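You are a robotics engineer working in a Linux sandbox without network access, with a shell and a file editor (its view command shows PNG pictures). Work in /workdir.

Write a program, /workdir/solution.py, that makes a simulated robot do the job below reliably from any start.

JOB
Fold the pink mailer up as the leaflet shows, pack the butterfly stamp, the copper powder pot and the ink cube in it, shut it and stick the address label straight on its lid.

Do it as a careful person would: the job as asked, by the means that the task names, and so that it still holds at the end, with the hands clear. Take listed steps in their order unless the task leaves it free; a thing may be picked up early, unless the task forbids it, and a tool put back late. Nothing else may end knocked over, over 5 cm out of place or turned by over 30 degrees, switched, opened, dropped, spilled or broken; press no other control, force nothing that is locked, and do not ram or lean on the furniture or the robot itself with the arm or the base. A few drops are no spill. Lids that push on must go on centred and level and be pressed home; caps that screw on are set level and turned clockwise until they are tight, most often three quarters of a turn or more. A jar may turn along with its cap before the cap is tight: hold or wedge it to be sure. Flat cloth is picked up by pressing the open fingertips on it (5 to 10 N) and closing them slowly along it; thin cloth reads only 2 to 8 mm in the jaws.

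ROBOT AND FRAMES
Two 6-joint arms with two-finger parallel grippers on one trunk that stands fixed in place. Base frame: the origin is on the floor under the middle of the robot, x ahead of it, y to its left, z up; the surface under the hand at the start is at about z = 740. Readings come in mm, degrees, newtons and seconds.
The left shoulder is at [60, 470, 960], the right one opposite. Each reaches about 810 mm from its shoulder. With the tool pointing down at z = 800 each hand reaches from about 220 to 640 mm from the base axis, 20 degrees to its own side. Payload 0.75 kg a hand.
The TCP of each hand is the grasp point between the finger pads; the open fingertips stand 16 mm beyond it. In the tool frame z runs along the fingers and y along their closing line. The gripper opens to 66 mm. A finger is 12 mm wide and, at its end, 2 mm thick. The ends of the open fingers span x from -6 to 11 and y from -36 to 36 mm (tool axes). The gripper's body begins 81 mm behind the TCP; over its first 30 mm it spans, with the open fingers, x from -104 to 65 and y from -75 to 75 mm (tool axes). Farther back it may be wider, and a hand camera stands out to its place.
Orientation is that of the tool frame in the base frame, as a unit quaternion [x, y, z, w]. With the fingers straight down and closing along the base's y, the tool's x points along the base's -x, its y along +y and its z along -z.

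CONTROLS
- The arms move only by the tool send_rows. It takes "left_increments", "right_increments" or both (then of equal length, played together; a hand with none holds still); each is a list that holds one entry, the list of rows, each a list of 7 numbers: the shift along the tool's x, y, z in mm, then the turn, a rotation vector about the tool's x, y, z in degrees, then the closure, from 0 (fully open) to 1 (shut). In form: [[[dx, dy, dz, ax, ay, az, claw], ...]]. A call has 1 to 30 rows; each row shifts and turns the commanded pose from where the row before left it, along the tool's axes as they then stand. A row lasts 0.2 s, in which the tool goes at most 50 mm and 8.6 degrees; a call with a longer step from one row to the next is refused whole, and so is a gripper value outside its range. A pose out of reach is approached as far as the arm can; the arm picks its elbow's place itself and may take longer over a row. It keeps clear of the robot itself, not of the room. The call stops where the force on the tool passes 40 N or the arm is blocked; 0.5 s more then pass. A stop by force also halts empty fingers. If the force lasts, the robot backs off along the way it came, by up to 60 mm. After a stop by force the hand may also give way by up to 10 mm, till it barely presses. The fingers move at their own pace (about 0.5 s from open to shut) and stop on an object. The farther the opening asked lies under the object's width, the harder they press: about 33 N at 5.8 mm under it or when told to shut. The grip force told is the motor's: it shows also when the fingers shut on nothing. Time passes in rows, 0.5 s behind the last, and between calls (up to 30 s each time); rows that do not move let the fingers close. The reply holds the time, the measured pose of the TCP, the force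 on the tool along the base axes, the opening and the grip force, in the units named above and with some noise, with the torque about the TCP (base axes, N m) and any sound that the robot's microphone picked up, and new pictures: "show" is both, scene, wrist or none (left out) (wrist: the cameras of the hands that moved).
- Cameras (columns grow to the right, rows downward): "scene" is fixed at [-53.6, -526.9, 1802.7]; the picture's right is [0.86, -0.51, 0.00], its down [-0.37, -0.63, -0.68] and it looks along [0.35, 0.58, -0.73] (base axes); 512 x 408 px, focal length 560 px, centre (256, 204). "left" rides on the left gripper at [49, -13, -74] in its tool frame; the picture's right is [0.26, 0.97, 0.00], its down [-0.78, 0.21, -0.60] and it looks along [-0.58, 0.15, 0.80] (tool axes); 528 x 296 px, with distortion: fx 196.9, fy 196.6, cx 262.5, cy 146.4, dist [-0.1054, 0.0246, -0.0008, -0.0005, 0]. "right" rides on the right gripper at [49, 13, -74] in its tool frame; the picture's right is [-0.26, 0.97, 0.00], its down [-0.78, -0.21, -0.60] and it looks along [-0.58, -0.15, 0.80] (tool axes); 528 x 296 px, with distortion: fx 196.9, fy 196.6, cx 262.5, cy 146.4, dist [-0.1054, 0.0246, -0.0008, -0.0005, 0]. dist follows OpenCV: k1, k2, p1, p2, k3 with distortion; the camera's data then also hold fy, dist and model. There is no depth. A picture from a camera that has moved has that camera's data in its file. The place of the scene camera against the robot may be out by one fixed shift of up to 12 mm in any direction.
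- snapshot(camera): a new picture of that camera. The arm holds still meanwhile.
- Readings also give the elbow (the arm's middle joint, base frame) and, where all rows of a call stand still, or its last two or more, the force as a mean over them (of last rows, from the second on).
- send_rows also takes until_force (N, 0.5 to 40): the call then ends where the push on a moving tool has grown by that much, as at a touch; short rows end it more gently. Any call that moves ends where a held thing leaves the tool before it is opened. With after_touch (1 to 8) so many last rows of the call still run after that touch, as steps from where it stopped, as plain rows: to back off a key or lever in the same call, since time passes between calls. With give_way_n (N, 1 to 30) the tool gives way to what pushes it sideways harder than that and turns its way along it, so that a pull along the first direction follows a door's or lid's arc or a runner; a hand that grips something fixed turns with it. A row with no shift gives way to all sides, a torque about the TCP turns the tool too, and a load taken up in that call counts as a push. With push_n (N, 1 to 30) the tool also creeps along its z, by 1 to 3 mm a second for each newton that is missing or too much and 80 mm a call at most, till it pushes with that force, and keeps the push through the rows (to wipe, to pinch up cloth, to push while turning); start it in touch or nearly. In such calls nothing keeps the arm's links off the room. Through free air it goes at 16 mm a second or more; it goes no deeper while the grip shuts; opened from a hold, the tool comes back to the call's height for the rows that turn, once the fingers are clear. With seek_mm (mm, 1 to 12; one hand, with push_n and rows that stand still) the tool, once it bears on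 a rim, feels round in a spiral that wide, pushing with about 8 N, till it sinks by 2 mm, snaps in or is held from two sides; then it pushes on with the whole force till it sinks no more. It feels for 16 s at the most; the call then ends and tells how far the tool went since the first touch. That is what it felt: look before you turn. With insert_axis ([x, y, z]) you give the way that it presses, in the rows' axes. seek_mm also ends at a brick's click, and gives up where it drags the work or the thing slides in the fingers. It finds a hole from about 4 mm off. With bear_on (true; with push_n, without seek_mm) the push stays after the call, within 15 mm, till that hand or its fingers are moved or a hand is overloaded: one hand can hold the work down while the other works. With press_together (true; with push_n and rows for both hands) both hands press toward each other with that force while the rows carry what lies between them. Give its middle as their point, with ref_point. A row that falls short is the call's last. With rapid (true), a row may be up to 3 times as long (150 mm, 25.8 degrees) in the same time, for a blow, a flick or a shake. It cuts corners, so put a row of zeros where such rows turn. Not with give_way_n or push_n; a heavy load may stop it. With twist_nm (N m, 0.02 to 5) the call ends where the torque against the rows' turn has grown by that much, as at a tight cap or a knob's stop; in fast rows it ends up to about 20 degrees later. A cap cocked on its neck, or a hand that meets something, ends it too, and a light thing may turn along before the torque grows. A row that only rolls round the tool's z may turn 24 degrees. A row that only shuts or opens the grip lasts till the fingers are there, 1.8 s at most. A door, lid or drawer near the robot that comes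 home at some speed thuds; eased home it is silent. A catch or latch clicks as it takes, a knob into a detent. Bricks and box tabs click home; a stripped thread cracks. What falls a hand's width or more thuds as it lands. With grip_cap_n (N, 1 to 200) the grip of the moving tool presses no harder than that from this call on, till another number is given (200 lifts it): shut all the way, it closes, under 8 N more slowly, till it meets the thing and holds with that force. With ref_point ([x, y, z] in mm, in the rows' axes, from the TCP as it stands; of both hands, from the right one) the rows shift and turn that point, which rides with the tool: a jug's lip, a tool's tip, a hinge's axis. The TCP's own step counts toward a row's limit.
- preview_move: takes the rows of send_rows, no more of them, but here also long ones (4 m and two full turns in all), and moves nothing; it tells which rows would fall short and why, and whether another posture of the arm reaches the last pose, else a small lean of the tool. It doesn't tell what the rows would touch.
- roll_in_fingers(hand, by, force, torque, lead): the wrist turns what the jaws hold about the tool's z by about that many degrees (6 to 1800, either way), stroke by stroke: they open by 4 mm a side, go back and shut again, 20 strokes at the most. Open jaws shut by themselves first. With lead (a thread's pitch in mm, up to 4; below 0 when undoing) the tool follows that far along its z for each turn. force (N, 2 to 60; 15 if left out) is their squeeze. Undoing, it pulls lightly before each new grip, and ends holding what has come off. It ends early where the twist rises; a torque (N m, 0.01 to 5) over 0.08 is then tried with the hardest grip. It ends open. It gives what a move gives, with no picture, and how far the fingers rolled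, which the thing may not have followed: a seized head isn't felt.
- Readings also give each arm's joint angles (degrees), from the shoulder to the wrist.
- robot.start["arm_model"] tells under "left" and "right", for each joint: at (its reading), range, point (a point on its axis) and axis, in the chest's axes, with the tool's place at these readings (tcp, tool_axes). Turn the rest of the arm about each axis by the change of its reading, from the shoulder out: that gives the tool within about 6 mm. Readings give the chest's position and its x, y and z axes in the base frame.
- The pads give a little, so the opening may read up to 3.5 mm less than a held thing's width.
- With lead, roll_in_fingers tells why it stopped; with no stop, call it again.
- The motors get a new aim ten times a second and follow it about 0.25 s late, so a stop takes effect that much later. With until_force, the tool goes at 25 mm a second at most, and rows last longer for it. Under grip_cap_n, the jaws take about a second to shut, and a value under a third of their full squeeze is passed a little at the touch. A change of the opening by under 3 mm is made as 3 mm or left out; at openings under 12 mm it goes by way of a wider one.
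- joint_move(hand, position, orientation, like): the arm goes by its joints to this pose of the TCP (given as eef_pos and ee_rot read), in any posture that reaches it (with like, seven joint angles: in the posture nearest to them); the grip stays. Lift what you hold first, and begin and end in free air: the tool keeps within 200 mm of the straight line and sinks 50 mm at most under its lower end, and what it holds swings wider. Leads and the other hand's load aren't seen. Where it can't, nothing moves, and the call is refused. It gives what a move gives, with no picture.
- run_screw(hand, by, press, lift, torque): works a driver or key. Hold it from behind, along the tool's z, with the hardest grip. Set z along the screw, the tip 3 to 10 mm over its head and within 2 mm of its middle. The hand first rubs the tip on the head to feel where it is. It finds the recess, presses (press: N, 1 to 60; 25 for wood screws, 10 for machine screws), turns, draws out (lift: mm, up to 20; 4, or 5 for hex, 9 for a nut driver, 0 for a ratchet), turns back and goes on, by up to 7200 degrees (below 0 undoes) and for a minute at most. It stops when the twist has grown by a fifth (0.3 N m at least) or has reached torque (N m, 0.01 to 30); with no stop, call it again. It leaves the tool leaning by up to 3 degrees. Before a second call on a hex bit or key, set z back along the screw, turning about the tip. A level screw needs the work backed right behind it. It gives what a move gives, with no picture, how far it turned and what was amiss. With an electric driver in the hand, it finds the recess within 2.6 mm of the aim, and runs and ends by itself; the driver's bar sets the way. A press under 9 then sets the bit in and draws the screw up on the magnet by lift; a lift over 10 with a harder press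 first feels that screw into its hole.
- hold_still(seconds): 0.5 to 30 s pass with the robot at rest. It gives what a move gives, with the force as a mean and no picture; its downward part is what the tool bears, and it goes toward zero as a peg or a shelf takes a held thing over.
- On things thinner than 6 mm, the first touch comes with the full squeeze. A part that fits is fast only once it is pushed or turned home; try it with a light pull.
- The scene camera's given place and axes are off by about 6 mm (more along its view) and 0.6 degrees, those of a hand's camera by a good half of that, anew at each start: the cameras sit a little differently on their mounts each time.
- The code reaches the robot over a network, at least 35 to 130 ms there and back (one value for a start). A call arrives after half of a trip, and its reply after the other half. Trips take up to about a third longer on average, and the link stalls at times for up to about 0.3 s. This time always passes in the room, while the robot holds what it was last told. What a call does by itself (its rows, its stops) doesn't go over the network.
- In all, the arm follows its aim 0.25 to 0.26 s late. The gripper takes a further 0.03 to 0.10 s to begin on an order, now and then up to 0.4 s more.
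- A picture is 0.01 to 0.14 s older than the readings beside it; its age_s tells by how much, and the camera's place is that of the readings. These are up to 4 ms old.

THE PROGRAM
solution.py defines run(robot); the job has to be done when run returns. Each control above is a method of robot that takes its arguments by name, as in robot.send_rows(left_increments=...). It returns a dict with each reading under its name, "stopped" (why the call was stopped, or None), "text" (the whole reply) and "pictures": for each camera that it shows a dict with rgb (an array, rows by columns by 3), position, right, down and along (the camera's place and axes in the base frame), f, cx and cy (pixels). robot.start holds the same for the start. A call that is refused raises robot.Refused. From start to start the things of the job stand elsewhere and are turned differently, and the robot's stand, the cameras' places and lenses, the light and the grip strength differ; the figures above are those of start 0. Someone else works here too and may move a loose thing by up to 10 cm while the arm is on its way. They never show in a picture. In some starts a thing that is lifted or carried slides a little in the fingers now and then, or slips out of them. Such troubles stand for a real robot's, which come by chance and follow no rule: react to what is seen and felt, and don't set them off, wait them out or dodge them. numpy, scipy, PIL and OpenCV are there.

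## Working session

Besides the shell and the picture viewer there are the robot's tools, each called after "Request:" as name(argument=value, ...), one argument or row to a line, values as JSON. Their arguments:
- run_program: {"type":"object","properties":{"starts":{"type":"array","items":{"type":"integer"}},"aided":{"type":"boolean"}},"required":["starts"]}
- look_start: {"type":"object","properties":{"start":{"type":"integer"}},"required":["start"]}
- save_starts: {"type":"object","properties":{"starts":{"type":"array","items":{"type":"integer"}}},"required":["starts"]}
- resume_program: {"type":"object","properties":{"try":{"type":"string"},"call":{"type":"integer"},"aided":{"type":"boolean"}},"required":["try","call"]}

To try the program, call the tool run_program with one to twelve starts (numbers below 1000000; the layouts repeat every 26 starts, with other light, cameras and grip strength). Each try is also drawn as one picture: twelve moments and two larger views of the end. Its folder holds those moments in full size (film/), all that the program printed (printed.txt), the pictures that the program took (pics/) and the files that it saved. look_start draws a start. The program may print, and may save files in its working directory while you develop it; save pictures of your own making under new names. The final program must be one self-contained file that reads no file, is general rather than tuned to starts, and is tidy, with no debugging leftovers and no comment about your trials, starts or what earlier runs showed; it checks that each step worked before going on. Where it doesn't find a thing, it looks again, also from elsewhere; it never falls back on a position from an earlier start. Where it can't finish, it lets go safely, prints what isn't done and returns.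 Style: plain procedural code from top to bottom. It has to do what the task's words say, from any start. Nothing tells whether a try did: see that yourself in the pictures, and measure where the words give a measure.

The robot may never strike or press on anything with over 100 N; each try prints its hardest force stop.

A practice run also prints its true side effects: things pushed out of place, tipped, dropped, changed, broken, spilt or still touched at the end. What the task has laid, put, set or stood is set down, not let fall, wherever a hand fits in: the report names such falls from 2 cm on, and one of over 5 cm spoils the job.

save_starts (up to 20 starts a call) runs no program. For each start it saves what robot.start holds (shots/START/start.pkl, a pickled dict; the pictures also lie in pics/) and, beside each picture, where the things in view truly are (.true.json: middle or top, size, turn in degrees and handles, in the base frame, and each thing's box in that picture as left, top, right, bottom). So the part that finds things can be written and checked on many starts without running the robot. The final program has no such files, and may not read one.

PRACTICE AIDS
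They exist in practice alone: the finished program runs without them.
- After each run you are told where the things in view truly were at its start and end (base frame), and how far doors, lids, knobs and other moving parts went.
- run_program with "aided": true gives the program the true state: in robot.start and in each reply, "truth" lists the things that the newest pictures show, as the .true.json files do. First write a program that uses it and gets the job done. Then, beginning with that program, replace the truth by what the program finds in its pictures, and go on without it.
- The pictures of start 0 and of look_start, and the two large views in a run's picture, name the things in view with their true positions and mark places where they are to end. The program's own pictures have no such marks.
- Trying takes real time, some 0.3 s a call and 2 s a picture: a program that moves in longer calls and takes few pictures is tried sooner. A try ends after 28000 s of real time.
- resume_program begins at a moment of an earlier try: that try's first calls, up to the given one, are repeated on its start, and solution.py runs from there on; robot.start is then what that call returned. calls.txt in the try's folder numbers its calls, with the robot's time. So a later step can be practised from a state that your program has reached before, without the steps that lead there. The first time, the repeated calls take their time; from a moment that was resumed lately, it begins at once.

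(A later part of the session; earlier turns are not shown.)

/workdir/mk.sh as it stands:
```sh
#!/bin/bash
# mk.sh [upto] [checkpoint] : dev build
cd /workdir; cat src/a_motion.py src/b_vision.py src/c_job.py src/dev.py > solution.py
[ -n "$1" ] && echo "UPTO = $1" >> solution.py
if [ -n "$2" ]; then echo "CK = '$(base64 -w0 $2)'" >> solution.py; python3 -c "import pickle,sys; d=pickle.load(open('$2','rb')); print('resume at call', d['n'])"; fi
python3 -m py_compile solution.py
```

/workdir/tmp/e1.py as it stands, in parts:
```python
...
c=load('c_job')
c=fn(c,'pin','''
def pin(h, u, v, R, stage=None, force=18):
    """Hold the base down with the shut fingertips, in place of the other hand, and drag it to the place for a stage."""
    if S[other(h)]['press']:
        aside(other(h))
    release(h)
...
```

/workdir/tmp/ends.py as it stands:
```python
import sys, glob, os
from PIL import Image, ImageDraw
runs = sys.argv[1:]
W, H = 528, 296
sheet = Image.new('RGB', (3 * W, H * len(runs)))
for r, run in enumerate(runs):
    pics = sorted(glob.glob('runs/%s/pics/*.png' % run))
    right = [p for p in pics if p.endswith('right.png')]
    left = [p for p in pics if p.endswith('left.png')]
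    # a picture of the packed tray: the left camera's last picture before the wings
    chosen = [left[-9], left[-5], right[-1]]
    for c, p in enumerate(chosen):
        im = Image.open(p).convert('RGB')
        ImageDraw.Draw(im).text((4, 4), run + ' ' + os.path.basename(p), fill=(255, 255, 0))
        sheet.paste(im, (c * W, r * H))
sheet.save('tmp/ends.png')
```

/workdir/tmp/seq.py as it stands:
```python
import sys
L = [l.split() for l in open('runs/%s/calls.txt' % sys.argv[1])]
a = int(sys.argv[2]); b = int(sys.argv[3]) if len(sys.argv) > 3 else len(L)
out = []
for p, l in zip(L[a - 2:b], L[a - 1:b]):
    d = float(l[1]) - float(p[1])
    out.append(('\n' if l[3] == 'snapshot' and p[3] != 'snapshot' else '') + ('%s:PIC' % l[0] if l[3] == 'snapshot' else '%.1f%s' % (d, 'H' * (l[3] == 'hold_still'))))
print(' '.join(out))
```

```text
truly, at the start (base frame, mm): pink mailer middle [323.0, 0.0, 741.0], turned -108.0 degrees; butterfly stamp middle [508.0, 223.0, 752.0], turned 14.0 degrees; pink mailer inside top [327.0, -1.0, 743.0], turned -108.0 degrees; copper powder pot middle [315.0, 324.0, 758.0], turned -38.0 degrees; ink cube middle [510.0, 156.0, 750.0], turned -155.0 degrees; address label middle [414.0, -374.0, 815.0], turned -90.0 degrees; pink mailer right back ear middle [363.0, -125.0, 741.0], turned to 0.0 degrees (shut 90.0, open 0.0); pink mailer right outer wall middle [288.0, -109.0, 741.0], turned to -0.0 degrees (shut 90.0, open 0.0); pink mailer right wall top middle [278.0, -137.0, 741.0], turned to -0.0 degrees (shut 90.0, open 0.0); pink mailer right inner wall middle [269.0, -165.0, 741.0], turned to -0.0 degrees (shut 90.0, open 0.0); pink mailer right lid wing middle [441.0, -139.0, 741.0], turned to 0.0 degrees (shut 90.0, open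 0.0); pink mailer back wall middle [397.0, -24.0, 741.0], turned to -0.0 degrees (shut 90.0, open 0.0); pink mailer right front ear middle [217.0, -78.0, 741.0], turned to -0.0 degrees (shut 90.0, open 0.0); pink mailer lid middle [470.0, -47.0, 741.0], turned to -0.0 degrees (shut 90.0, open 0.0); pink mailer front wall middle [249.0, 24.0, 741.0], turned to 0.0 degrees (shut 90.0, open 0.0); pink mailer tuck flap middle [539.0, -70.0, 741.0], turned to -0.0 degrees (shut 90.0, open 0.0)
truly, at the end (base frame, mm): address label middle [412.0, -38.0, 794.0], turned -89.0 degrees; label feeder middle [453.0, -374.0, 777.0], turned -90.0 degrees; pink mailer right wall top middle [407.0, -97.0, 794.0], turned to 90.7 degrees (shut 90.0, open 0.0); pink mailer right outer wall middle [407.0, -101.0, 768.0], turned to 89.5 degrees (shut 90.0, open 0.0); pink mailer left wall top middle [404.0, 73.0, 794.0], turned to 94.5 degrees (shut 90.0, open 0.0); pink mailer right inner wall middle [407.0, -93.0, 769.0], turned to 88.5 degrees (shut 90.0, open 0.0); pink mailer left outer wall middle [404.0, 76.0, 768.0], turned to 89.5 degrees (shut 90.0, open 0.0); pink mailer left lid wing middle [405.0, 64.0, 773.0], turned to 93.6 degrees (shut 90.0, open 0.0); pink mailer lid middle [406.0, -12.0, 792.0], turned to 91.5 degrees (shut 90.0, open 0.0); pink mailer front wall middle [354.0, -13.0, 768.0], turned to 89.3 degrees (shut 90.0, open 0.0)
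truly, parts that move: pink mailer right back ear turns from 90 (shut) to 0 (open) degrees: 0 at the start, 0 to 172 on the way, 89.4 at the end; pink mailer right outer wall turns from 90 (shut) to 0 (open) degrees: -0 at the start, -0 to 90.5 on the way, 89.5 at the end; pink mailer right wall top turns from 90 (shut) to 0 (open) degrees: -0 at the start, -0 to 98.7 on the way, 90.7 at the end; pink mailer right inner wall turns from 90 (shut) to 0 (open) degrees: -0 at the start, -0 to 105.1 on the way, 88.5 at the end; pink mailer right lid wing turns from 90 (shut) to 0 (open) degrees: 0 at the start, 0 to 172 on the way, 92.6 at the end; pink mailer back wall turns from 90 (shut) to 0 (open) degrees: -0 at the start, -0 to 91.4 on the way, 91.2 at the end; pink mailer right front ear turns from 90 (shut) to 0 (open) degrees: -0 at the start, -54.3 to 165.5 on the way, 89.4 at the end; pink mailer lid turns from 90 (shut) to 0 (open) degrees: -0 at the start, -1.7 to 91.5 on the way, 91.5 at the end

start 1035: the program ran to its end; ended at 1357 s after 630 calls; force stops 0; side effects: none; picture: runs/100_start1035/film.png
truly, at the start (base frame, mm): pink mailer middle [343.0, 31.0, 741.0], turned -78.0 degrees; butterfly stamp middle [629.0, 341.0, 752.0], turned 94.0 degrees; pink mailer inside top [347.0, 32.0, 743.0], turned -78.0 degrees; copper powder pot middle [465.0, 287.0, 758.0], turned -36.0 degrees; ink cube middle [377.0, 374.0, 750.0], turned 95.0 degrees; address label middle [509.0, -224.0, 815.0], turned -108.0 degrees; pink mailer left inner wall middle [307.0, 201.0, 741.0], turned to -0.0 degrees (shut 90.0, open 0.0); pink mailer left wall top middle [313.0, 173.0, 741.0], turned to -0.0 degrees (shut 90.0, open 0.0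); pink mailer left back ear middle [396.0, 152.0, 741.0], turned to 0.0 degrees (shut 90.0, open 0.0); pink mailer left outer wall middle [319.0, 144.0, 741.0], turned to -0.0 degrees (shut 90.0, open 0.0); pink mailer left lid wing middle [475.0, 157.0, 741.0], turned to 0.0 degrees (shut 90.0, open 0.0); pink mailer front wall middle [267.0, 15.0, 741.0], turned to 0.0 degrees (shut 90.0, open 0.0); pink mailer right front ear middle [290.0, -90.0, 741.0], turned to -0.0 degrees (shut 90.0, open 0.0); pink mailer right outer wall middle [367.0, -82.0, 741.0], turned to -0.0 degrees (shut 90.0, open 0.0); pink mailer left front ear middle [246.0, 120.0, 741.0], turned to -0.0 degrees (shut 90.0, open 0.0); pink mailer right wall top middle [373.0, -111.0, 741.0], turned to -0.0 degrees (shut 90.0, open 0.0)
truly, at the end (base frame, mm): address label middle [415.0, -21.0, 794.0], turned -91.0 degrees; label feeder middle [545.0, -236.0, 777.0], turned -108.0 degrees; pink mailer right wall top middle [408.0, -84.0, 795.0], turned to 83.5 degrees (shut 90.0, open 0.0); pink mailer left wall top middle [412.0, 87.0, 794.0], turned to 94.8 degrees (shut 90.0, open 0.0); pink mailer right outer wall middle [408.0, -87.0, 768.0], turned to 89.5 degrees (shut 90.0, open 0.0); pink mailer left outer wall middle [412.0, 90.0, 768.0], turned to 89.5 degrees (shut 90.0, open 0.0); pink mailer right inner wall middle [409.0, -80.0, 770.0], turned to 95.7 degrees (shut 90.0, open 0.0); pink mailer left inner wall middle [412.0, 83.0, 768.0], turned to 84.4 degrees (shut 90.0, open 0.0); pink mailer left lid wing middle [412.0, 77.0, 773.0], turned to 93.3 degrees (shut 90.0, open 0.0); pink mailer lid middle [411.0, 2.0, 792.0], turned to 91.5 degrees (shut 90.0, open 0.0);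 pink mailer front wall middle [358.0, 3.0, 768.0], turned to 89.3 degrees (shut 90.0, open 0.0)
truly, parts that move: pink mailer left inner wall turns from 90 (shut) to 0 (open) degrees: -0 at the start, -0.1 to 106 on the way, 84.4 at the end; pink mailer left wall top turns from 90 (shut) to 0 (open) degrees: -0 at the start, -0 to 99 on the way, 94.8 at the end; pink mailer left back ear turns from 90 (shut) to 0 (open) degrees: 0 at the start, 0 to 172 on the way, 89.4 at the end; pink mailer left outer wall turns from 90 (shut) to 0 (open) degrees: -0 at the start, -0 to 90.5 on the way, 89.5 at the end; pink mailer left lid wing turns from 90 (shut) to 0 (open) degrees: 0 at the start, 0 to 172 on the way, 93.3 at the end; pink mailer front wall turns from 90 (shut) to 0 (open) degrees: 0 at the start, 0 to 152.9 on the way, 89.3 at the end; pink mailer right front ear turns from 90 (shut) to 0 (open) degrees: -0 at the start, -49.7 to 170 on the way, 89.4 at the end; pink mailer right outer wall turns from 90 (shut) to 0 (open) degrees: -0 at the start, -0 to 90.5 on the way, 89.5 at the end

start 1036: the program ran to its end; ended at 1489 s after 676 calls; force stops 0; side effects: none; picture: runs/100_start1036/film.png
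truly, at the start (base frame, mm): pink mailer middle [332.0, 89.0, 741.0], turned -122.0 degrees; butterfly stamp middle [531.0, 355.0, 752.0], turned 36.0 degrees; pink mailer inside top [336.0, 87.0, 743.0], turned -122.0 degrees; copper powder pot middle [339.0, 298.0, 758.0], turned -120.0 degrees; ink cube middle [413.0, 411.0, 750.0], turned 118.0 degrees; address label middle [361.0, -252.0, 815.0], turned -82.0 degrees; pink mailer right outer wall middle [272.0, -8.0, 741.0], turned to -0.0 degrees (shut 90.0, open 0.0); pink mailer right wall top middle [256.0, -34.0, 741.0], turned to -0.0 degrees (shut 90.0, open 0.0); pink mailer right back ear middle [341.0, -42.0, 741.0], turned to 0.0 degrees (shut 90.0, open 0.0); pink mailer right inner wall middle [241.0, -58.0, 741.0], turned to 0.0 degrees (shut 90.0, open 0.0); pink mailer right front ear middle [211.0, 39.0, 741.0], turned to -0.0 degrees (shut 90.0, open 0.0); pink mailer back wall middle [399.0, 48.0, 741.0], turned to -0.0 degrees (shut 90.0, open 0.0); pink mailer front wall middle [266.0, 130.0, 741.0], turned to 0.0 degrees (shut 90.0, open 0.0); pink mailer right lid wing middle [413.0, -74.0, 741.0], turned to 0.0 degrees (shut 90.0, open 0.0); pink mailer lid middle [464.0, 7.0, 741.0], turned to -0.0 degrees (shut 90.0, open 0.0); pink mailer left outer wall middle [393.0, 187.0, 741.0], turned to -0.0 degrees (shut 90.0, open 0.0)
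truly, at the end (base frame, mm): address label middle [400.0, -16.0, 794.0], turned -86.0 degrees; label feeder middle [398.0, -246.0, 777.0], turned -82.0 degrees; pink mailer left wall top middle [392.0, 89.0, 794.0], turned to 94.8 degrees (shut 90.0, open 0.0); pink mailer right wall top middle [403.0, -81.0, 794.0], turned to 91.5 degrees (shut 90.0, open 0.0); pink mailer left outer wall middle [392.0, 92.0, 768.0], turned to 89.5 degrees (shut 90.0, open 0.0); pink mailer right outer wall middle [403.0, -84.0, 768.0], turned to 89.5 degrees (shut 90.0, open 0.0); pink mailer right inner wall middle [403.0, -77.0, 769.0], turned to 87.8 degrees (shut 90.0, open 0.0); pink mailer left lid wing middle [393.0, 79.0, 773.0], turned to 94.3 degrees (shut 90.0, open 0.0); pink mailer lid middle [398.0, 4.0, 792.0], turned to 91.5 degrees (shut 90.0, open 0.0); pink mailer front wall middle [346.0, 1.0, 768.0], turned to 89.3 degrees (shut 90.0, open 0.0)
truly, parts that move: pink mailer right outer wall turns from 90 (shut) to 0 (open) degrees: -0 at the start, -0 to 90.5 on the way, 89.5 at the end; pink mailer right wall top turns from 90 (shut) to 0 (open) degrees: -0 at the start, -0 to 99 on the way, 91.5 at the end; pink mailer right back ear turns from 90 (shut) to 0 (open) degrees: 0 at the start, 0 to 172 on the way, 90.1 at the end; pink mailer right inner wall turns from 90 (shut) to 0 (open) degrees: 0 at the start, 0 to 105.8 on the way, 87.8 at the end; pink mailer right front ear turns from 90 (shut) to 0 (open) degrees: -0 at the start, -73 to 168.1 on the way, 89.4 at the end; pink mailer back wall turns from 90 (shut) to 0 (open) degrees: -0 at the start, -0 to 91.3 on the way, 91.2 at the end; pink mailer front wall turns from 90 (shut) to 0 (open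) degrees: 0 at the start, 0 to 159.6 on the way, 89.3 at the end; pink mailer right lid wing turns from 90 (shut) to 0 (open) degrees: 0 at the start, 0 to 172 on the way, 94.2 at the end

start 1037: the program ran to its end; ended at 1452 s after 691 calls; force stops 0; side effects: none; picture: runs/100_start1037/film.png
truly, at the start (base frame, mm): pink mailer middle [332.0, -34.0, 741.0], turned -119.0 degrees; butterfly stamp middle [455.0, 206.0, 752.0], turned 76.0 degrees; pink mailer inside top [335.0, -35.0, 743.0], turned -119.0 degrees; copper powder pot middle [381.0, 243.0, 758.0], turned -6.0 degrees; ink cube middle [293.0, 287.0, 750.0], turned -74.0 degrees; address label middle [508.0, -316.0, 815.0], turned -87.0 degrees; pink mailer right outer wall middle [277.0, -135.0, 741.0], turned to -0.0 degrees (shut 90.0, open 0.0); pink mailer right front ear middle [213.0, -91.0, 741.0], turned to -0.0 degrees (shut 90.0, open 0.0); pink mailer front wall middle [264.0, 4.0, 741.0], turned to 0.0 degrees (shut 90.0, open 0.0); pink mailer left inner wall middle [415.0, 119.0, 741.0], turned to -0.0 degrees (shut 90.0, open 0.0); pink mailer right wall top middle [263.0, -161.0, 741.0], turned to -0.0 degrees (shut 90.0, open 0.0); pink mailer left wall top middle [401.0, 94.0, 741.0], turned to -0.0 degrees (shut 90.0, open 0.0); pink mailer left front ear middle [316.0, 97.0, 741.0], turned to -0.0 degrees (shut 90.0, open 0.0); pink mailer right back ear middle [348.0, -164.0, 741.0], turned to 0.0 degrees (shut 90.0, open 0.0); pink mailer right inner wall middle [249.0, -186.0, 741.0], turned to 0.0 degrees (shut 90.0, open 0.0); pink mailer back wall middle [401.0, -71.0, 741.0], turned to -0.0 degrees (shut 90.0, open 0.0)
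truly, at the end (base frame, mm): address label middle [410.0, -23.0, 794.0], turned -90.0 degrees; label feeder middle [547.0, -313.0, 777.0], turned -87.0 degrees; pink mailer left wall top middle [410.0, 86.0, 794.0], turned to 94.8 degrees (shut 90.0, open 0.0); pink mailer right wall top middle [411.0, -85.0, 794.0], turned to 92.8 degrees (shut 90.0, open 0.0); pink mailer left outer wall middle [410.0, 89.0, 768.0], turned to 89.5 degrees (shut 90.0, open 0.0); pink mailer right outer wall middle [411.0, -88.0, 768.0], turned to 89.5 degrees (shut 90.0, open 0.0); pink mailer left inner wall middle [410.0, 82.0, 768.0], turned to 84.4 degrees (shut 90.0, open 0.0); pink mailer left lid wing middle [411.0, 76.0, 773.0], turned to 93.7 degrees (shut 90.0, open 0.0); pink mailer right inner wall middle [411.0, -81.0, 768.0], turned to 86.4 degrees (shut 90.0, open 0.0); pink mailer lid middle [411.0, 0.0, 792.0], turned to 91.5 degrees (shut 90.0, open 0.0); pink mailer front wall middle [359.0, 0.0, 768.0], turned to 89.3 degrees (shut 90.0, open 0.0)
truly, parts that move: pink mailer right outer wall turns from 90 (shut) to 0 (open) degrees: -0 at the start, -0 to 90.5 on the way, 89.5 at the end; pink mailer right front ear turns from 90 (shut) to 0 (open) degrees: -0 at the start, -69.8 to 172 on the way, 89.4 at the end; pink mailer front wall turns from 90 (shut) to 0 (open) degrees: 0 at the start, 0 to 158.9 on the way, 89.3 at the end; pink mailer left inner wall turns from 90 (shut) to 0 (open) degrees: -0 at the start, -0.1 to 106.5 on the way, 84.4 at the end; pink mailer right wall top turns from 90 (shut) to 0 (open) degrees: -0 at the start, -0 to 99.2 on the way, 92.8 at the end; pink mailer left wall top turns from 90 (shut) to 0 (open) degrees: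 -0 at the start, -0.1 to 98.7 on the way, 94.8 at the end; pink mailer left front ear turns from 90 (shut) to 0 (open) degrees: -0 at the start, -69.8 to 166.8 on the way, 89.4 at the end; pink mailer right back ear turns from 90 (shut) to 0 (open) degrees: 0 at the start, 0 to 172 on the way, 89.4 at the end

start 1038: the program ran to its end; ended at 1401 s after 662 calls; force stops 0; side effects: none; picture: runs/100_start1038/film.png
truly, at the start (base frame, mm): pink mailer middle [360.0, 85.0, 741.0], turned -100.0 degrees; butterfly stamp middle [550.0, 427.0, 752.0], turned 30.0 degrees; pink mailer inside top [364.0, 84.0, 743.0], turned -100.0 degrees; copper powder pot middle [325.0, 487.0, 758.0], turned 79.0 degrees; ink cube middle [522.0, 275.0, 750.0], turned -141.0 degrees; address label middle [497.0, -205.0, 815.0], turned -122.0 degrees; pink mailer right front ear middle [266.0, -7.0, 741.0], turned to -0.0 degrees (shut 90.0, open 0.0); pink mailer right outer wall middle [340.0, -28.0, 741.0], turned to -0.0 degrees (shut 90.0, open 0.0); pink mailer right wall top middle [335.0, -58.0, 741.0], turned to -0.0 degrees (shut 90.0, open 0.0); pink mailer right inner wall middle [330.0, -86.0, 741.0], turned to -0.0 degrees (shut 90.0, open 0.0); pink mailer front wall middle [284.0, 99.0, 741.0], turned to 0.0 degrees (shut 90.0, open 0.0); pink mailer right back ear middle [417.0, -34.0, 741.0], turned to 0.0 degrees (shut 90.0, open 0.0); pink mailer back wall middle [437.0, 71.0, 741.0], turned to -0.0 degrees (shut 90.0, open 0.0); pink mailer left inner wall middle [391.0, 256.0, 741.0], turned to -0.0 degrees (shut 90.0, open 0.0); pink mailer right lid wing middle [496.0, -37.0, 741.0], turned to 0.0 degrees (shut 90.0,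 open 0.0); pink mailer left front ear middle [304.0, 204.0, 741.0], turned to -0.0 degrees (shut 90.0, open 0.0)
truly, at the end (base frame, mm): address label middle [400.0, -5.0, 794.0], turned -94.0 degrees; label feeder middle [529.0, -225.0, 777.0], turned -122.0 degrees; pink mailer left wall top middle [408.0, 103.0, 794.0], turned to 94.9 degrees (shut 90.0, open 0.0); pink mailer left outer wall middle [408.0, 106.0, 768.0], turned to 89.5 degrees (shut 90.0, open 0.0); pink mailer left lid wing middle [408.0, 94.0, 773.0], turned to 93.6 degrees (shut 90.0, open 0.0); pink mailer right wall top middle [398.0, -67.0, 795.0], turned to 87.8 degrees (shut 90.0, open 0.0); pink mailer right outer wall middle [398.0, -70.0, 768.0], turned to 89.5 degrees (shut 90.0, open 0.0); pink mailer right inner wall middle [398.0, -63.0, 769.0], turned to 91.4 degrees (shut 90.0, open 0.0); pink mailer front wall middle [351.0, 21.0, 768.0], turned to 89.3 degrees (shut 90.0, open 0.0); pink mailer lid middle [403.0, 18.0, 792.0], turned to 91.5 degrees (shut 90.0, open 0.0)
truly, parts that move: pink mailer right front ear turns from 90 (shut) to 0 (open) degrees: -0 at the start, -63.9 to 172 on the way, 89.4 at the end; pink mailer right outer wall turns from 90 (shut) to 0 (open) degrees: -0 at the start, -0 to 90.5 on the way, 89.5 at the end; pink mailer right wall top turns from 90 (shut) to 0 (open) degrees: -0 at the start, -0 to 99 on the way, 87.8 at the end; pink mailer right inner wall turns from 90 (shut) to 0 (open) degrees: -0 at the start, -0 to 107.1 on the way, 91.4 at the end; pink mailer front wall turns from 90 (shut) to 0 (open) degrees: 0 at the start, 0 to 157.3 on the way, 89.3 at the end; pink mailer right back ear turns from 90 (shut) to 0 (open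) degrees: 0 at the start, 0 to 172 on the way, 89.4 at the end; pink mailer back wall turns from 90 (shut) to 0 (open) degrees: -0 at the start, -0 to 91.2 on the way, 91.2 at the end; pink mailer left inner wall turns from 90 (shut) to 0 (open) degrees: -0 at the start, -0 to 106.2 on the way, 84.3 at the end

start 1039: the program ran to its end; ended at 1384 s after 643 calls; force stops 0; side effects: none; picture: runs/100_start1039/film.png
truly, at the start (base frame, mm): pink mailer middle [395.0, 111.0, 741.0], turned -91.0 degrees; butterfly stamp middle [513.0, 367.0, 752.0], turned 3.0 degrees; pink mailer inside top [399.0, 111.0, 743.0], turned -91.0 degrees; copper powder pot middle [324.0, 430.0, 758.0], turned -89.0 degrees; ink cube middle [441.0, 400.0, 750.0], turned 68.0 degrees; address label middle [551.0, -149.0, 815.0], turned -95.0 degrees; pink mailer right front ear middle [317.0, 4.0, 741.0], turned to -0.0 degrees (shut 90.0, open 0.0); pink mailer front wall middle [317.0, 112.0, 741.0], turned to 0.0 degrees (shut 90.0, open 0.0); pink mailer right outer wall middle [394.0, -4.0, 741.0], turned to -0.0 degrees (shut 90.0, open 0.0); pink mailer right wall top middle [393.0, -34.0, 741.0], turned to -0.0 degrees (shut 90.0, open 0.0); pink mailer right inner wall middle [393.0, -63.0, 741.0], turned to -0.0 degrees (shut 90.0, open 0.0); pink mailer right back ear middle [470.0, 3.0, 741.0], turned to 0.0 degrees (shut 90.0, open 0.0); pink mailer left front ear middle [319.0, 219.0, 741.0], turned to -0.0 degrees (shut 90.0, open 0.0); pink mailer back wall middle [473.0, 110.0, 741.0], turned to -0.0 degrees (shut 90.0, open 0.0); pink mailer left inner wall middle [397.0, 285.0, 741.0], turned to -0.0 degrees (shut 90.0, open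 0.0); pink mailer left wall top middle [397.0, 256.0, 741.0], turned to -0.0 degrees (shut 90.0, open 0.0)
truly, at the end (base frame, mm): address label middle [411.0, -25.0, 794.0], turned -91.0 degrees; pink mailer left wall top middle [412.0, 84.0, 794.0], turned to 94.8 degrees (shut 90.0, open 0.0); pink mailer right wall top middle [410.0, -87.0, 795.0], turned to 82.0 degrees (shut 90.0, open 0.0); pink mailer left outer wall middle [412.0, 87.0, 768.0], turned to 89.5 degrees (shut 90.0, open 0.0); pink mailer right outer wall middle [410.0, -90.0, 768.0], turned to 89.5 degrees (shut 90.0, open 0.0); pink mailer left lid wing middle [413.0, 74.0, 773.0], turned to 93.5 degrees (shut 90.0, open 0.0); pink mailer right inner wall middle [410.0, -83.0, 770.0], turned to 97.2 degrees (shut 90.0, open 0.0); label feeder middle [589.0, -152.0, 777.0], turned -96.0 degrees; pink mailer lid middle [412.0, -1.0, 792.0], turned to 91.5 degrees (shut 90.0, open 0.0); pink mailer front wall middle [360.0, -1.0, 768.0], turned to 89.3 degrees (shut 90.0, open 0.0)
truly, parts that move: pink mailer right front ear turns from 90 (shut) to 0 (open) degrees: -0 at the start, -67.7 to 171.8 on the way, 89.4 at the end; pink mailer front wall turns from 90 (shut) to 0 (open) degrees: 0 at the start, 0 to 157.8 on the way, 89.3 at the end; pink mailer right outer wall turns from 90 (shut) to 0 (open) degrees: -0 at the start, -0 to 90.5 on the way, 89.5 at the end; pink mailer right wall top turns from 90 (shut) to 0 (open) degrees: -0 at the start, -0 to 99.1 on the way, 82 at the end; pink mailer right inner wall turns from 90 (shut) to 0 (open) degrees: -0 at the start, -0 to 106.3 on the way, 97.2 at the end; pink mailer right back ear turns from 90 (shut) to 0 (open) degrees: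 0 at the start, 0 to 172 on the way, 90.1 at the end; pink mailer left front ear turns from 90 (shut) to 0 (open) degrees: -0 at the start, -67.7 to 163.7 on the way, 89.4 at the end; pink mailer back wall turns from 90 (shut) to 0 (open) degrees: -0 at the start, -0 to 91.3 on the way, 91.2 at the end

start 1040: the program ran to its end; ended at 704 s after 332 calls; force stops 0; side effects: none; picture: runs/100_start1040/film.png
truly, at the start (base frame, mm): pink mailer middle [328.0, 163.0, 741.0], turned -86.0 degrees; butterfly stamp middle [546.0, 392.0, 752.0], turned 32.0 degrees; pink mailer inside top [332.0, 163.0, 743.0], turned -86.0 degrees; copper powder pot middle [277.0, 418.0, 758.0], turned -10.0 degrees; ink cube middle [353.0, 412.0, 750.0], turned 131.0 degrees; address label middle [466.0, -140.0, 815.0], turned -53.0 degrees; pink mailer right front ear middle [259.0, 51.0, 741.0], turned to -0.0 degrees (shut 90.0, open 0.0); pink mailer right outer wall middle [336.0, 48.0, 741.0], turned to -0.0 degrees (shut 90.0, open 0.0); pink mailer right wall top middle [338.0, 18.0, 741.0], turned to -0.0 degrees (shut 90.0, open 0.0); pink mailer right inner wall middle [340.0, -11.0, 741.0], turned to -0.0 degrees (shut 90.0, open 0.0); pink mailer front wall middle [251.0, 157.0, 741.0], turned to 0.0 degrees (shut 90.0, open 0.0); pink mailer right back ear middle [412.0, 61.0, 741.0], turned to 0.0 degrees (shut 90.0, open 0.0); pink mailer left inner wall middle [316.0, 336.0, 741.0], turned to -0.0 degrees (shut 90.0, open 0.0); pink mailer left wall top middle [318.0, 307.0, 741.0], turned to -0.0 degrees (shut 90.0, open 0.0); pink mailer left outer wall middle [320.0, 278.0, 741.0], turned to -0.0 degrees (shut 90.0, open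 0.0); pink mailer back wall middle [406.0, 168.0, 741.0], turned to -0.0 degrees (shut 90.0, open 0.0)
truly, at the end (base frame, mm): pink mailer middle [381.0, 117.0, 742.0], turned -82.0 degrees; butterfly stamp middle [546.0, 392.0, 752.0], turned 32.0 degrees; pink mailer inside top [385.0, 117.0, 743.0], turned -82.0 degrees; copper powder pot middle [277.0, 418.0, 758.0], turned -10.0 degrees; ink cube middle [353.0, 412.0, 750.0], turned 131.0 degrees; address label middle [466.0, -140.0, 815.0], turned -53.0 degrees; pink mailer right front ear middle [358.0, 24.0, 770.0], turned to 79.2 degrees (shut 90.0, open 0.0); pink mailer front wall middle [325.0, 109.0, 767.0], turned to 78.6 degrees (shut 90.0, open 0.0); pink mailer right back ear middle [452.0, 41.0, 774.0], turned to 90.8 degrees (shut 90.0, open 0.0); pink mailer right outer wall middle [396.0, 3.0, 741.0], turned to -0.0 degrees (shut 90.0, open 0.0); pink mailer back wall middle [454.0, 126.0, 756.0], turned to 34.2 degrees (shut 90.0, open 0.0); pink mailer right wall top middle [400.0, -27.0, 742.0], turned to 0.1 degrees (shut 90.0, open 0.0); pink mailer lid middle [517.0, 135.0, 799.0], turned to -0.4 degrees (shut 90.0, open 0.0); pink mailer left back ear middle [429.0, 209.0, 774.0], turned to 90.5 degrees (shut 90.0, open 0.0); pink mailer right lid wing middle [530.0, 40.0, 800.0], turned to 0.0 degrees (shut 90.0, open 0.0); pink mailer right inner wall middle [404.0, -56.0, 742.0], turned to 0.0 degrees (shut 90.0, open 0.0)
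truly, parts that move: pink mailer right front ear turns from 90 (shut) to 0 (open) degrees: -0 at the start, -66.9 to 172 on the way, 79.2 at the end; pink mailer right outer wall turns from 90 (shut) to 0 (open) degrees: -0 at the start, -0 to 0.5 on the way, -0 at the end; pink mailer right wall top turns from 90 (shut) to 0 (open) degrees: -0 at the start, -0 to 0.1 on the way, 0.1 at the end; pink mailer right inner wall turns from 90 (shut) to 0 (open) degrees: -0 at the start, -0 to -0 on the way, 0 at the end; pink mailer front wall turns from 90 (shut) to 0 (open) degrees: 0 at the start, 0 to 158.3 on the way, 78.6 at the end; pink mailer right back ear turns from 90 (shut) to 0 (open) degrees: 0 at the start, 0 to 172 on the way, 90.8 at the end; pink mailer left inner wall turns from 90 (shut) to 0 (open) degrees: -0 at the start, -0 to -0 on the way, -0 at the end; pink mailer left wall top turns from 90 (shut) to 0 (open) degrees: -0 at the start, -0 to 0.3 on the way, 0.2 at the end
Trouble while trying to fold the left front ear: the mailer does not follow the fingers
Trouble while trying to fold the left front ear: the mailer does not follow the fingers
Trouble while trying to fold the left front ear: the mailer does not follow the fingers
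Stopped: could not fold the left front ear. Not done: fold the left front ear; set the mailer square; crease the right side; roll the right side over; latch the right side; crease the left side; roll the left side over; latch the left side; pack the butterfly stamp; pack the copper powder pot; pack the ink cube; fold the right wing; fold the tuck flap; fold the left wing; shut the lid; take the label; stick the label on.

start 1041: the program ran to its end; ended at 1434 s after 655 calls; force stops 0; side effects: none; picture: runs/100_start1041/film.png
truly, at the start (base frame, mm): pink mailer middle [357.0, -11.0, 741.0], turned -63.0 degrees; butterfly stamp middle [574.0, 283.0, 752.0], turned 64.0 degrees; pink mailer inside top [360.0, -9.0, 743.0], turned -63.0 degrees; copper powder pot middle [419.0, 319.0, 758.0], turned -157.0 degrees; ink cube middle [307.0, 289.0, 750.0], turned 61.0 degrees; address label middle [432.0, -408.0, 815.0], turned -91.0 degrees; pink mailer front wall middle [287.0, -46.0, 741.0], turned to 0.0 degrees (shut 90.0, open 0.0); pink mailer right front ear middle [337.0, -141.0, 741.0], turned to -0.0 degrees (shut 90.0, open 0.0); pink mailer right outer wall middle [408.0, -114.0, 741.0], turned to -0.0 degrees (shut 90.0, open 0.0); pink mailer right wall top middle [422.0, -140.0, 741.0], turned to -0.0 degrees (shut 90.0, open 0.0); pink mailer back wall middle [426.0, 24.0, 741.0], turned to -0.0 degrees (shut 90.0, open 0.0); pink mailer right back ear middle [473.0, -72.0, 741.0], turned to 0.0 degrees (shut 90.0, open 0.0); pink mailer right inner wall middle [435.0, -166.0, 741.0], turned to -0.0 degrees (shut 90.0, open 0.0); pink mailer left front ear middle [240.0, 50.0, 741.0], turned to -0.0 degrees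 (shut 90.0, open 0.0); pink mailer left outer wall middle [305.0, 92.0, 741.0], turned to -0.0 degrees (shut 90.0, open 0.0); pink mailer left back ear middle [377.0, 119.0, 741.0], turned to 0.0 degrees (shut 90.0, open 0.0)
truly, at the end (base frame, mm): address label middle [402.0, -29.0, 794.0], turned -90.0 degrees; label feeder middle [470.0, -409.0, 777.0], turned -91.0 degrees; pink mailer right wall top middle [401.0, -91.0, 795.0], turned to 89.0 degrees (shut 90.0, open 0.0); pink mailer left wall top middle [398.0, 79.0, 794.0], turned to 94.9 degrees (shut 90.0, open 0.0); pink mailer right outer wall middle [401.0, -94.0, 768.0], turned to 89.5 degrees (shut 90.0, open 0.0); pink mailer left outer wall middle [398.0, 83.0, 768.0], turned to 89.5 degrees (shut 90.0, open 0.0); pink mailer right inner wall middle [400.0, -87.0, 769.0], turned to 90.3 degrees (shut 90.0, open 0.0); pink mailer left lid wing middle [399.0, 70.0, 773.0], turned to 93.6 degrees (shut 90.0, open 0.0); pink mailer lid middle [400.0, -6.0, 792.0], turned to 91.5 degrees (shut 90.0, open 0.0); pink mailer front wall middle [348.0, -7.0, 768.0], turned to 89.3 degrees (shut 90.0, open 0.0); pink mailer tuck flap middle [351.0, -6.0, 767.0], turned to 88.0 degrees (shut 90.0, open 0.0)
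truly, parts that move: pink mailer front wall turns from 90 (shut) to 0 (open) degrees: 0 at the start, 0 to 159.2 on the way, 89.3 at the end; pink mailer right front ear turns from 90 (shut) to 0 (open) degrees: -0 at the start, -71.3 to 172 on the way, 89.4 at the end; pink mailer right outer wall turns from 90 (shut) to 0 (open) degrees: -0 at the start, -0 to 90.5 on the way, 89.5 at the end; pink mailer right wall top turns from 90 (shut) to 0 (open) degrees: -0 at the start, -0 to 98.5 on the way, 89 at the end; pink mailer back wall turns from 90 (shut) to 0 (open) degrees: -0 at the start, -0 to 91.3 on the way, 91.2 at the end; pink mailer right back ear turns from 90 (shut) to 0 (open) degrees: 0 at the start, 0 to 172 on the way, 89.4 at the end; pink mailer right inner wall turns from 90 (shut) to 0 (open) degrees: -0 at the start, -0 to 107.1 on the way, 90.3 at the end; pink mailer left front ear turns from 90 (shut) to 0 (open) degrees: -0 at the start, -71.3 to 166 on the way, 89.4 at the end

start 1042: the program ran to its end; ended at 1396 s after 653 calls; force stops 1, the hardest at 40 N; side effects: none; picture: runs/100_start1042/film.png
truly, at the start (base frame, mm): pink mailer middle [355.0, 160.0, 741.0], turned -115.0 degrees; butterfly stamp middle [561.0, 366.0, 752.0], turned -155.0 degrees; pink mailer inside top [358.0, 158.0, 743.0], turned -115.0 degrees; copper powder pot middle [362.0, 469.0, 758.0], turned 43.0 degrees; ink cube middle [326.0, 382.0, 750.0], turned 35.0 degrees; address label middle [344.0, -286.0, 815.0], turned -90.0 degrees; pink mailer right wall top middle [293.0, 29.0, 741.0], turned to -0.0 degrees (shut 90.0, open 0.0); pink mailer right outer wall middle [306.0, 56.0, 741.0], turned to -0.0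 degrees (shut 90.0, open 0.0); pink mailer right inner wall middle [281.0, 2.0, 741.0], turned to -0.0 degrees (shut 90.0, open 0.0); pink mailer right front ear middle [240.0, 95.0, 741.0], turned to -0.0 degrees (shut 90.0, open 0.0); pink mailer right back ear middle [378.0, 30.0, 741.0], turned to 0.0 degrees (shut 90.0, open 0.0); pink mailer front wall middle [284.0, 193.0, 741.0], turned to 0.0 degrees (shut 90.0, open 0.0); pink mailer back wall middle [425.0, 127.0, 741.0], turned to -0.0 degrees (shut 90.0, open 0.0); pink mailer right lid wing middle [454.0, 7.0, 741.0], turned to 0.0 degrees (shut 90.0, open 0.0); pink mailer lid middle [494.0, 94.0, 741.0], turned to -0.0 degrees (shut 90.0, open 0.0); pink mailer left front ear middle [331.0, 289.0, 741.0], turned to -0.0 degrees (shut 90.0, open 0.0)
truly, at the end (base frame, mm): address label middle [397.0, -16.0, 794.0], turned -91.0 degrees; label feeder middle [382.0, -286.0, 777.0], turned -90.0 degrees; pink mailer left wall top middle [402.0, 88.0, 794.0], turned to 94.9 degrees (shut 90.0, open 0.0); pink mailer right wall top middle [396.0, -83.0, 795.0], turned to 87.0 degrees (shut 90.0, open 0.0); pink mailer left outer wall middle [402.0, 91.0, 768.0], turned to 89.5 degrees (shut 90.0, open 0.0); pink mailer right outer wall middle [396.0, -86.0, 768.0], turned to 89.5 degrees (shut 90.0, open 0.0); pink mailer left lid wing middle [402.0, 79.0, 773.0], turned to 92.8 degrees (shut 90.0, open 0.0); pink mailer right inner wall middle [397.0, -79.0, 769.0], turned to 92.2 degrees (shut 90.0, open 0.0); pink mailer front wall middle [347.0, 4.0, 768.0], turned to 89.3 degrees (shut 90.0, open 0.0); pink mailer lid middle [400.0, 3.0, 792.0], turned to 91.5 degrees (shut 90.0, open 0.0)
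truly, parts that move: pink mailer right wall top turns from 90 (shut) to 0 (open) degrees: -0 at the start, -0 to 99 on the way, 87 at the end; pink mailer right outer wall turns from 90 (shut) to 0 (open) degrees: -0 at the start, -0 to 90.5 on the way, 89.5 at the end; pink mailer right inner wall turns from 90 (shut) to 0 (open) degrees: -0 at the start, -0 to 104.9 on the way, 92.2 at the end; pink mailer right front ear turns from 90 (shut) to 0 (open) degrees: -0 at the start, -66.4 to 171.7 on the way, 89.4 at the end; pink mailer right back ear turns from 90 (shut) to 0 (open) degrees: 0 at the start, 0 to 172 on the way, 89.4 at the end; pink mailer front wall turns from 90 (shut) to 0 (open) degrees: 0 at the start, 0 to 158 on the way, 89.3 at the end; pink mailer back wall turns from 90 (shut) to 0 (open) degrees: -0 at the start, -0 to 91.3 on the way, 91.2 at the end; pink mailer right lid wing turns from 90 (shut) to 0 (open) degrees: 0 at the start, 0 to 172 on the way, 101.1 at the end
```

```bash
cd /workdir; cmp solution.py tmp/solution_099.py && echo same; for r in runs/100_*; do echo $r $(cat $r/printed.txt | cut -c1-100); done; python3 tmp/ends.py $(ls runs | grep ^100_ | grep -v 1040); python3 - <<'E'
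import cv2, numpy as np
im=cv2.imread('/workdir/tmp/ends.png'); n=im.shape[0]//296
t=[np.hstack([im[i*296:i*296+200,528+170:528+370],im[i*296:i*296+200,1056+170:1056+390]]) for i in range(n)]
t+= [np.zeros_like(t[0])]*(12-n)
cv2.imwrite('/workdir/tmp/c.png',np.vstack([np.hstack(t[i:i+3]) for i in range(0,12,3)]))
E
python3 tmp/seq.py 100_start1040 215 | cut -c1-200; ls runs/100_start1040/pics | tail -30 | grep png | tr '\n' ' '
```

```text
same
runs/100_start1031
runs/100_start1032
runs/100_start1033
runs/100_start1034
runs/100_start1035
runs/100_start1036
runs/100_start1037
runs/100_start1038
runs/100_start1039
runs/100_start1040 Trouble while trying to fold the left front ear: the mailer does not follow the fingers Trouble while trying to fold the left front ear: the mailer does not follow the fingers Trouble while trying to fold the left front ear: the mailer does not follow the fingers Stopped: could not fold the left front ear. Not done: fold the left front ear; set the mailer square
runs/100_start1041
runs/100_start1042
2.8 1.2 1.0 5.1 1.4 1.2 1.2 1.2 1.2 1.2 3.0 1.3 3.6 
228:PIC 4.0 2.0 1.0 1.1 1.0 2.2 2.3 1.6 
237:PIC 2.0 
239:PIC 4.2 2.0 1.0 2.2 5.6 1.4 3.0 1.0 3.3 
249:PIC 4.7 4.0 3.0 2.9 1.0 1.0 2.2 3.8 1.6 
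259:PIC 3.8 1.6 1.0 1.0 1.0 2.6 3.1 1.4 
268:PIC 4.1 1.6 1.0 1.0 1.0 2.8 3.5 1.2 
277:PIC 2.0 
279:PIC 3.7 1.6 1.0 2.0 3.5 1.6 
286:PIC 3.9 1.6 1.0 2.4 3.5 1.4 
293:PIC 3.8 1.6 1.0 1.0 1.3 2.8 3.5 1.2 
302:PIC 1.9 
304:PIC 3.5 1.7 1.0 2.2 3.1 1.6 
311:PIC 3.9 1.6 1.0 1.0 2.7 2.8 1.4 
319:PIC 3.9 1.6 1.0 2.6 2.9 1.2 
326:PIC 1.9 
328:PIC 3.3 1.2 2.0 2.8
279_right.png 281_right.png 292_right.png 303_left.png 313_left.png 322_left.png 324_left.png 332_left.png 339_left.png 348_left.png 351_left.png 358_left.png 366_left.png 374_left.png 376_left.png 
```

View /workdir/tmp/c.png

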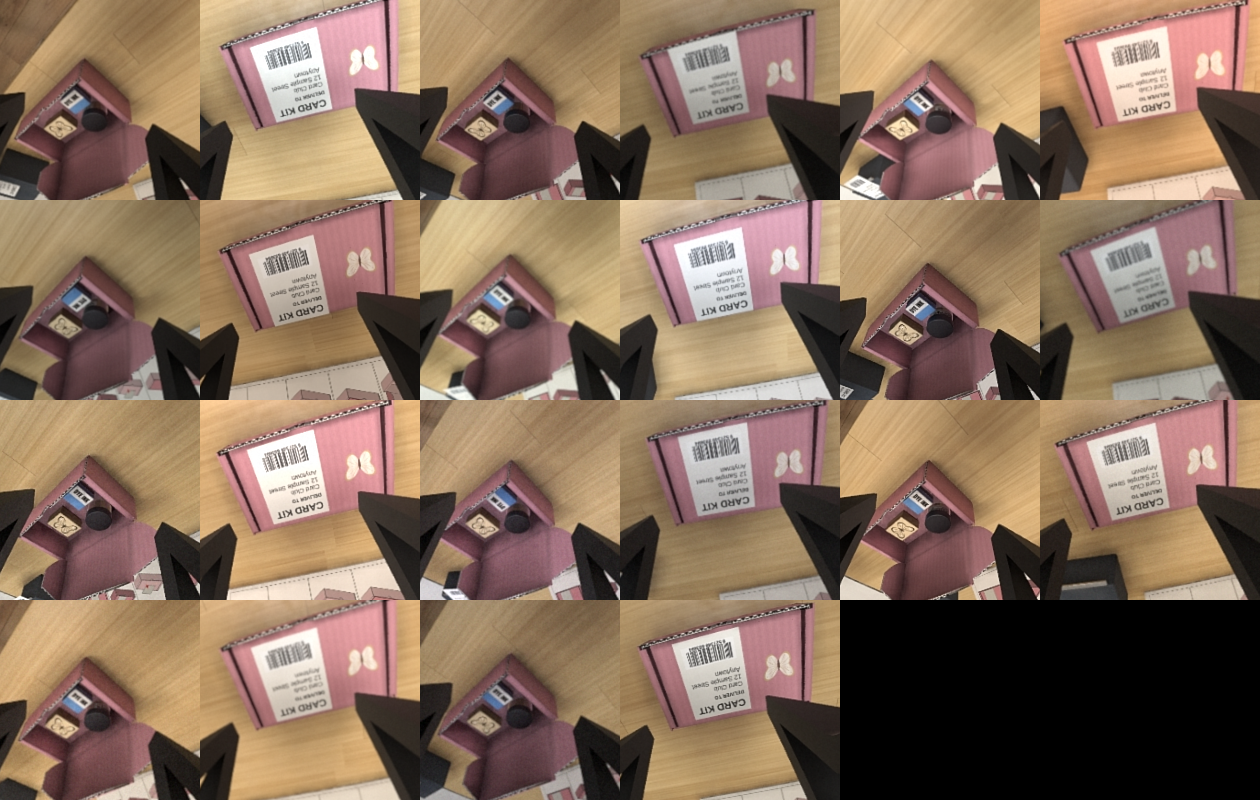

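View /workdir/runs/100_start1040/film.png

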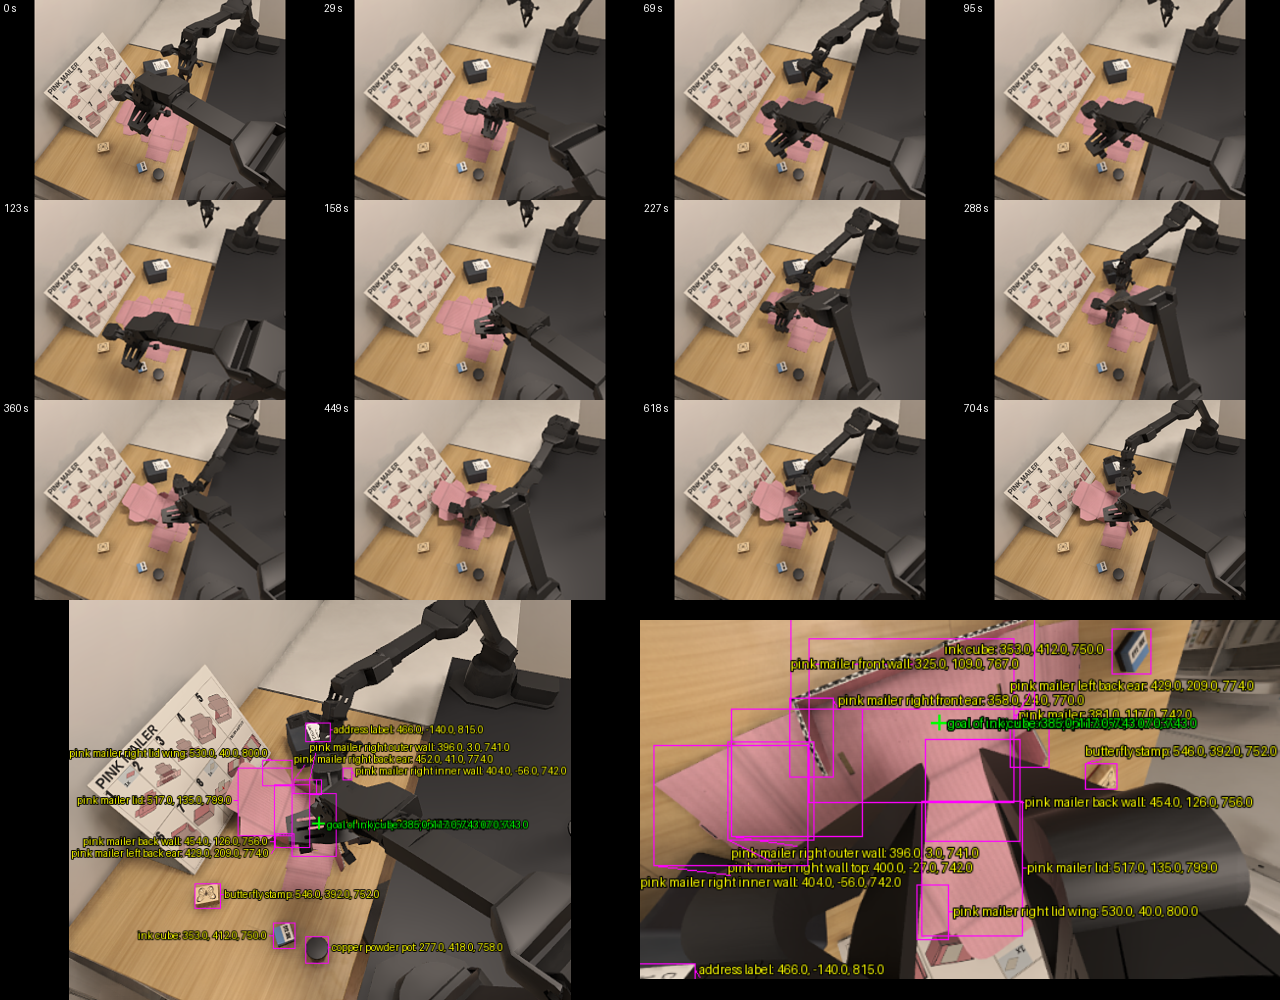

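```bash
cd /workdir && ./mk.sh 12 && echo built
```

```text
built
```

Request:
run_program(
  starts=[1040],
  aided=true,
)

```text
start 1040: the program ran to its end; ended at 635 s after 303 calls; force stops 1, the hardest at 40 N; side effects: none; picture: runs/101_start1040/film.png
truly, at the start (base frame, mm): pink mailer middle [328.0, 163.0, 741.0], turned -86.0 degrees; butterfly stamp middle [546.0, 392.0, 752.0], turned 32.0 degrees; pink mailer inside top [332.0, 163.0, 743.0], turned -86.0 degrees; copper powder pot middle [277.0, 418.0, 758.0], turned -10.0 degrees; ink cube middle [353.0, 412.0, 750.0], turned 131.0 degrees; address label middle [466.0, -140.0, 815.0], turned -53.0 degrees; pink mailer right front ear middle [259.0, 51.0, 741.0], turned to -0.0 degrees (shut 90.0, open 0.0); pink mailer right outer wall middle [336.0, 48.0, 741.0], turned to -0.0 degrees (shut 90.0, open 0.0); pink mailer right wall top middle [338.0, 18.0, 741.0], turned to -0.0 degrees (shut 90.0, open 0.0); pink mailer right inner wall middle [340.0, -11.0, 741.0], turned to -0.0 degrees (shut 90.0, open 0.0); pink mailer front wall middle [251.0, 157.0, 741.0], turned to 0.0 degrees (shut 90.0, open 0.0); pink mailer right back ear middle [412.0, 61.0, 741.0], turned to 0.0 degrees (shut 90.0, open 0.0); pink mailer left inner wall middle [316.0, 336.0, 741.0], turned to -0.0 degrees (shut 90.0, open 0.0); pink mailer left wall top middle [318.0, 307.0, 741.0], turned to -0.0 degrees (shut 90.0, open 0.0); pink mailer left outer wall middle [320.0, 278.0, 741.0], turned to -0.0 degrees (shut 90.0, open 0.0); pink mailer back wall middle [406.0, 168.0, 741.0], turned to -0.0 degrees (shut 90.0, open 0.0)
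truly, at the end (base frame, mm): pink mailer middle [400.0, 134.0, 741.0], turned -90.0 degrees; butterfly stamp middle [546.0, 392.0, 752.0], turned 32.0 degrees; pink mailer inside top [404.0, 134.0, 743.0], turned -90.0 degrees; copper powder pot middle [277.0, 418.0, 758.0], turned -10.0 degrees; ink cube middle [353.0, 412.0, 750.0], turned 131.0 degrees; address label middle [466.0, -140.0, 815.0], turned -53.0 degrees; pink mailer left front ear middle [372.0, 219.0, 767.0], turned to 89.7 degrees (shut 90.0, open 0.0); pink mailer right front ear middle [370.0, 48.0, 767.0], turned to 88.0 degrees (shut 90.0, open 0.0); pink mailer left wall top middle [402.0, 279.0, 742.0], turned to 0.1 degrees (shut 90.0, open 0.0); pink mailer left inner wall middle [402.0, 308.0, 742.0], turned to -0.1 degrees (shut 90.0, open 0.0); pink mailer left outer wall middle [401.0, 249.0, 742.0], turned to 0.1 degrees (shut 90.0, open 0.0); pink mailer left back ear middle [461.0, 218.0, 774.0], turned to 89.5 degrees (shut 90.0, open 0.0); pink mailer right inner wall middle [399.0, -40.0, 742.0], turned to -0.0 degrees (shut 90.0, open 0.0); pink mailer right wall top middle [399.0, -11.0, 742.0], turned to 0.1 degrees (shut 90.0, open 0.0); pink mailer front wall middle [349.0, 134.0, 768.0], turned to 89.8 degrees (shut 90.0, open 0.0); pink mailer right outer wall middle [399.0, 19.0, 742.0], turned to 0.0 degrees (shut 90.0, open 0.0)
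truly, parts that move: pink mailer right front ear turns from 90 (shut) to 0 (open) degrees: -0 at the start, -73 to 170.6 on the way, 88 at the end; pink mailer right outer wall turns from 90 (shut) to 0 (open) degrees: -0 at the start, -0 to 0.6 on the way, 0 at the end; pink mailer right wall top turns from 90 (shut) to 0 (open) degrees: -0 at the start, -0 to 0.1 on the way, 0.1 at the end; pink mailer right inner wall turns from 90 (shut) to 0 (open) degrees: -0 at the start, -0 to -0 on the way, -0 at the end; pink mailer front wall turns from 90 (shut) to 0 (open) degrees: 0 at the start, 0 to 159.6 on the way, 89.8 at the end; pink mailer right back ear turns from 90 (shut) to 0 (open) degrees: 0 at the start, 0 to 172 on the way, 91.8 at the end; pink mailer left inner wall turns from 90 (shut) to 0 (open) degrees: -0 at the start, -0.1 to -0 on the way, -0.1 at the end; pink mailer left wall top turns from 90 (shut) to 0 (open) degrees: -0 at the start, -0 to 0.2 on the way, 0.1 at the end
ended after step 12, call 303, 595 s real
```

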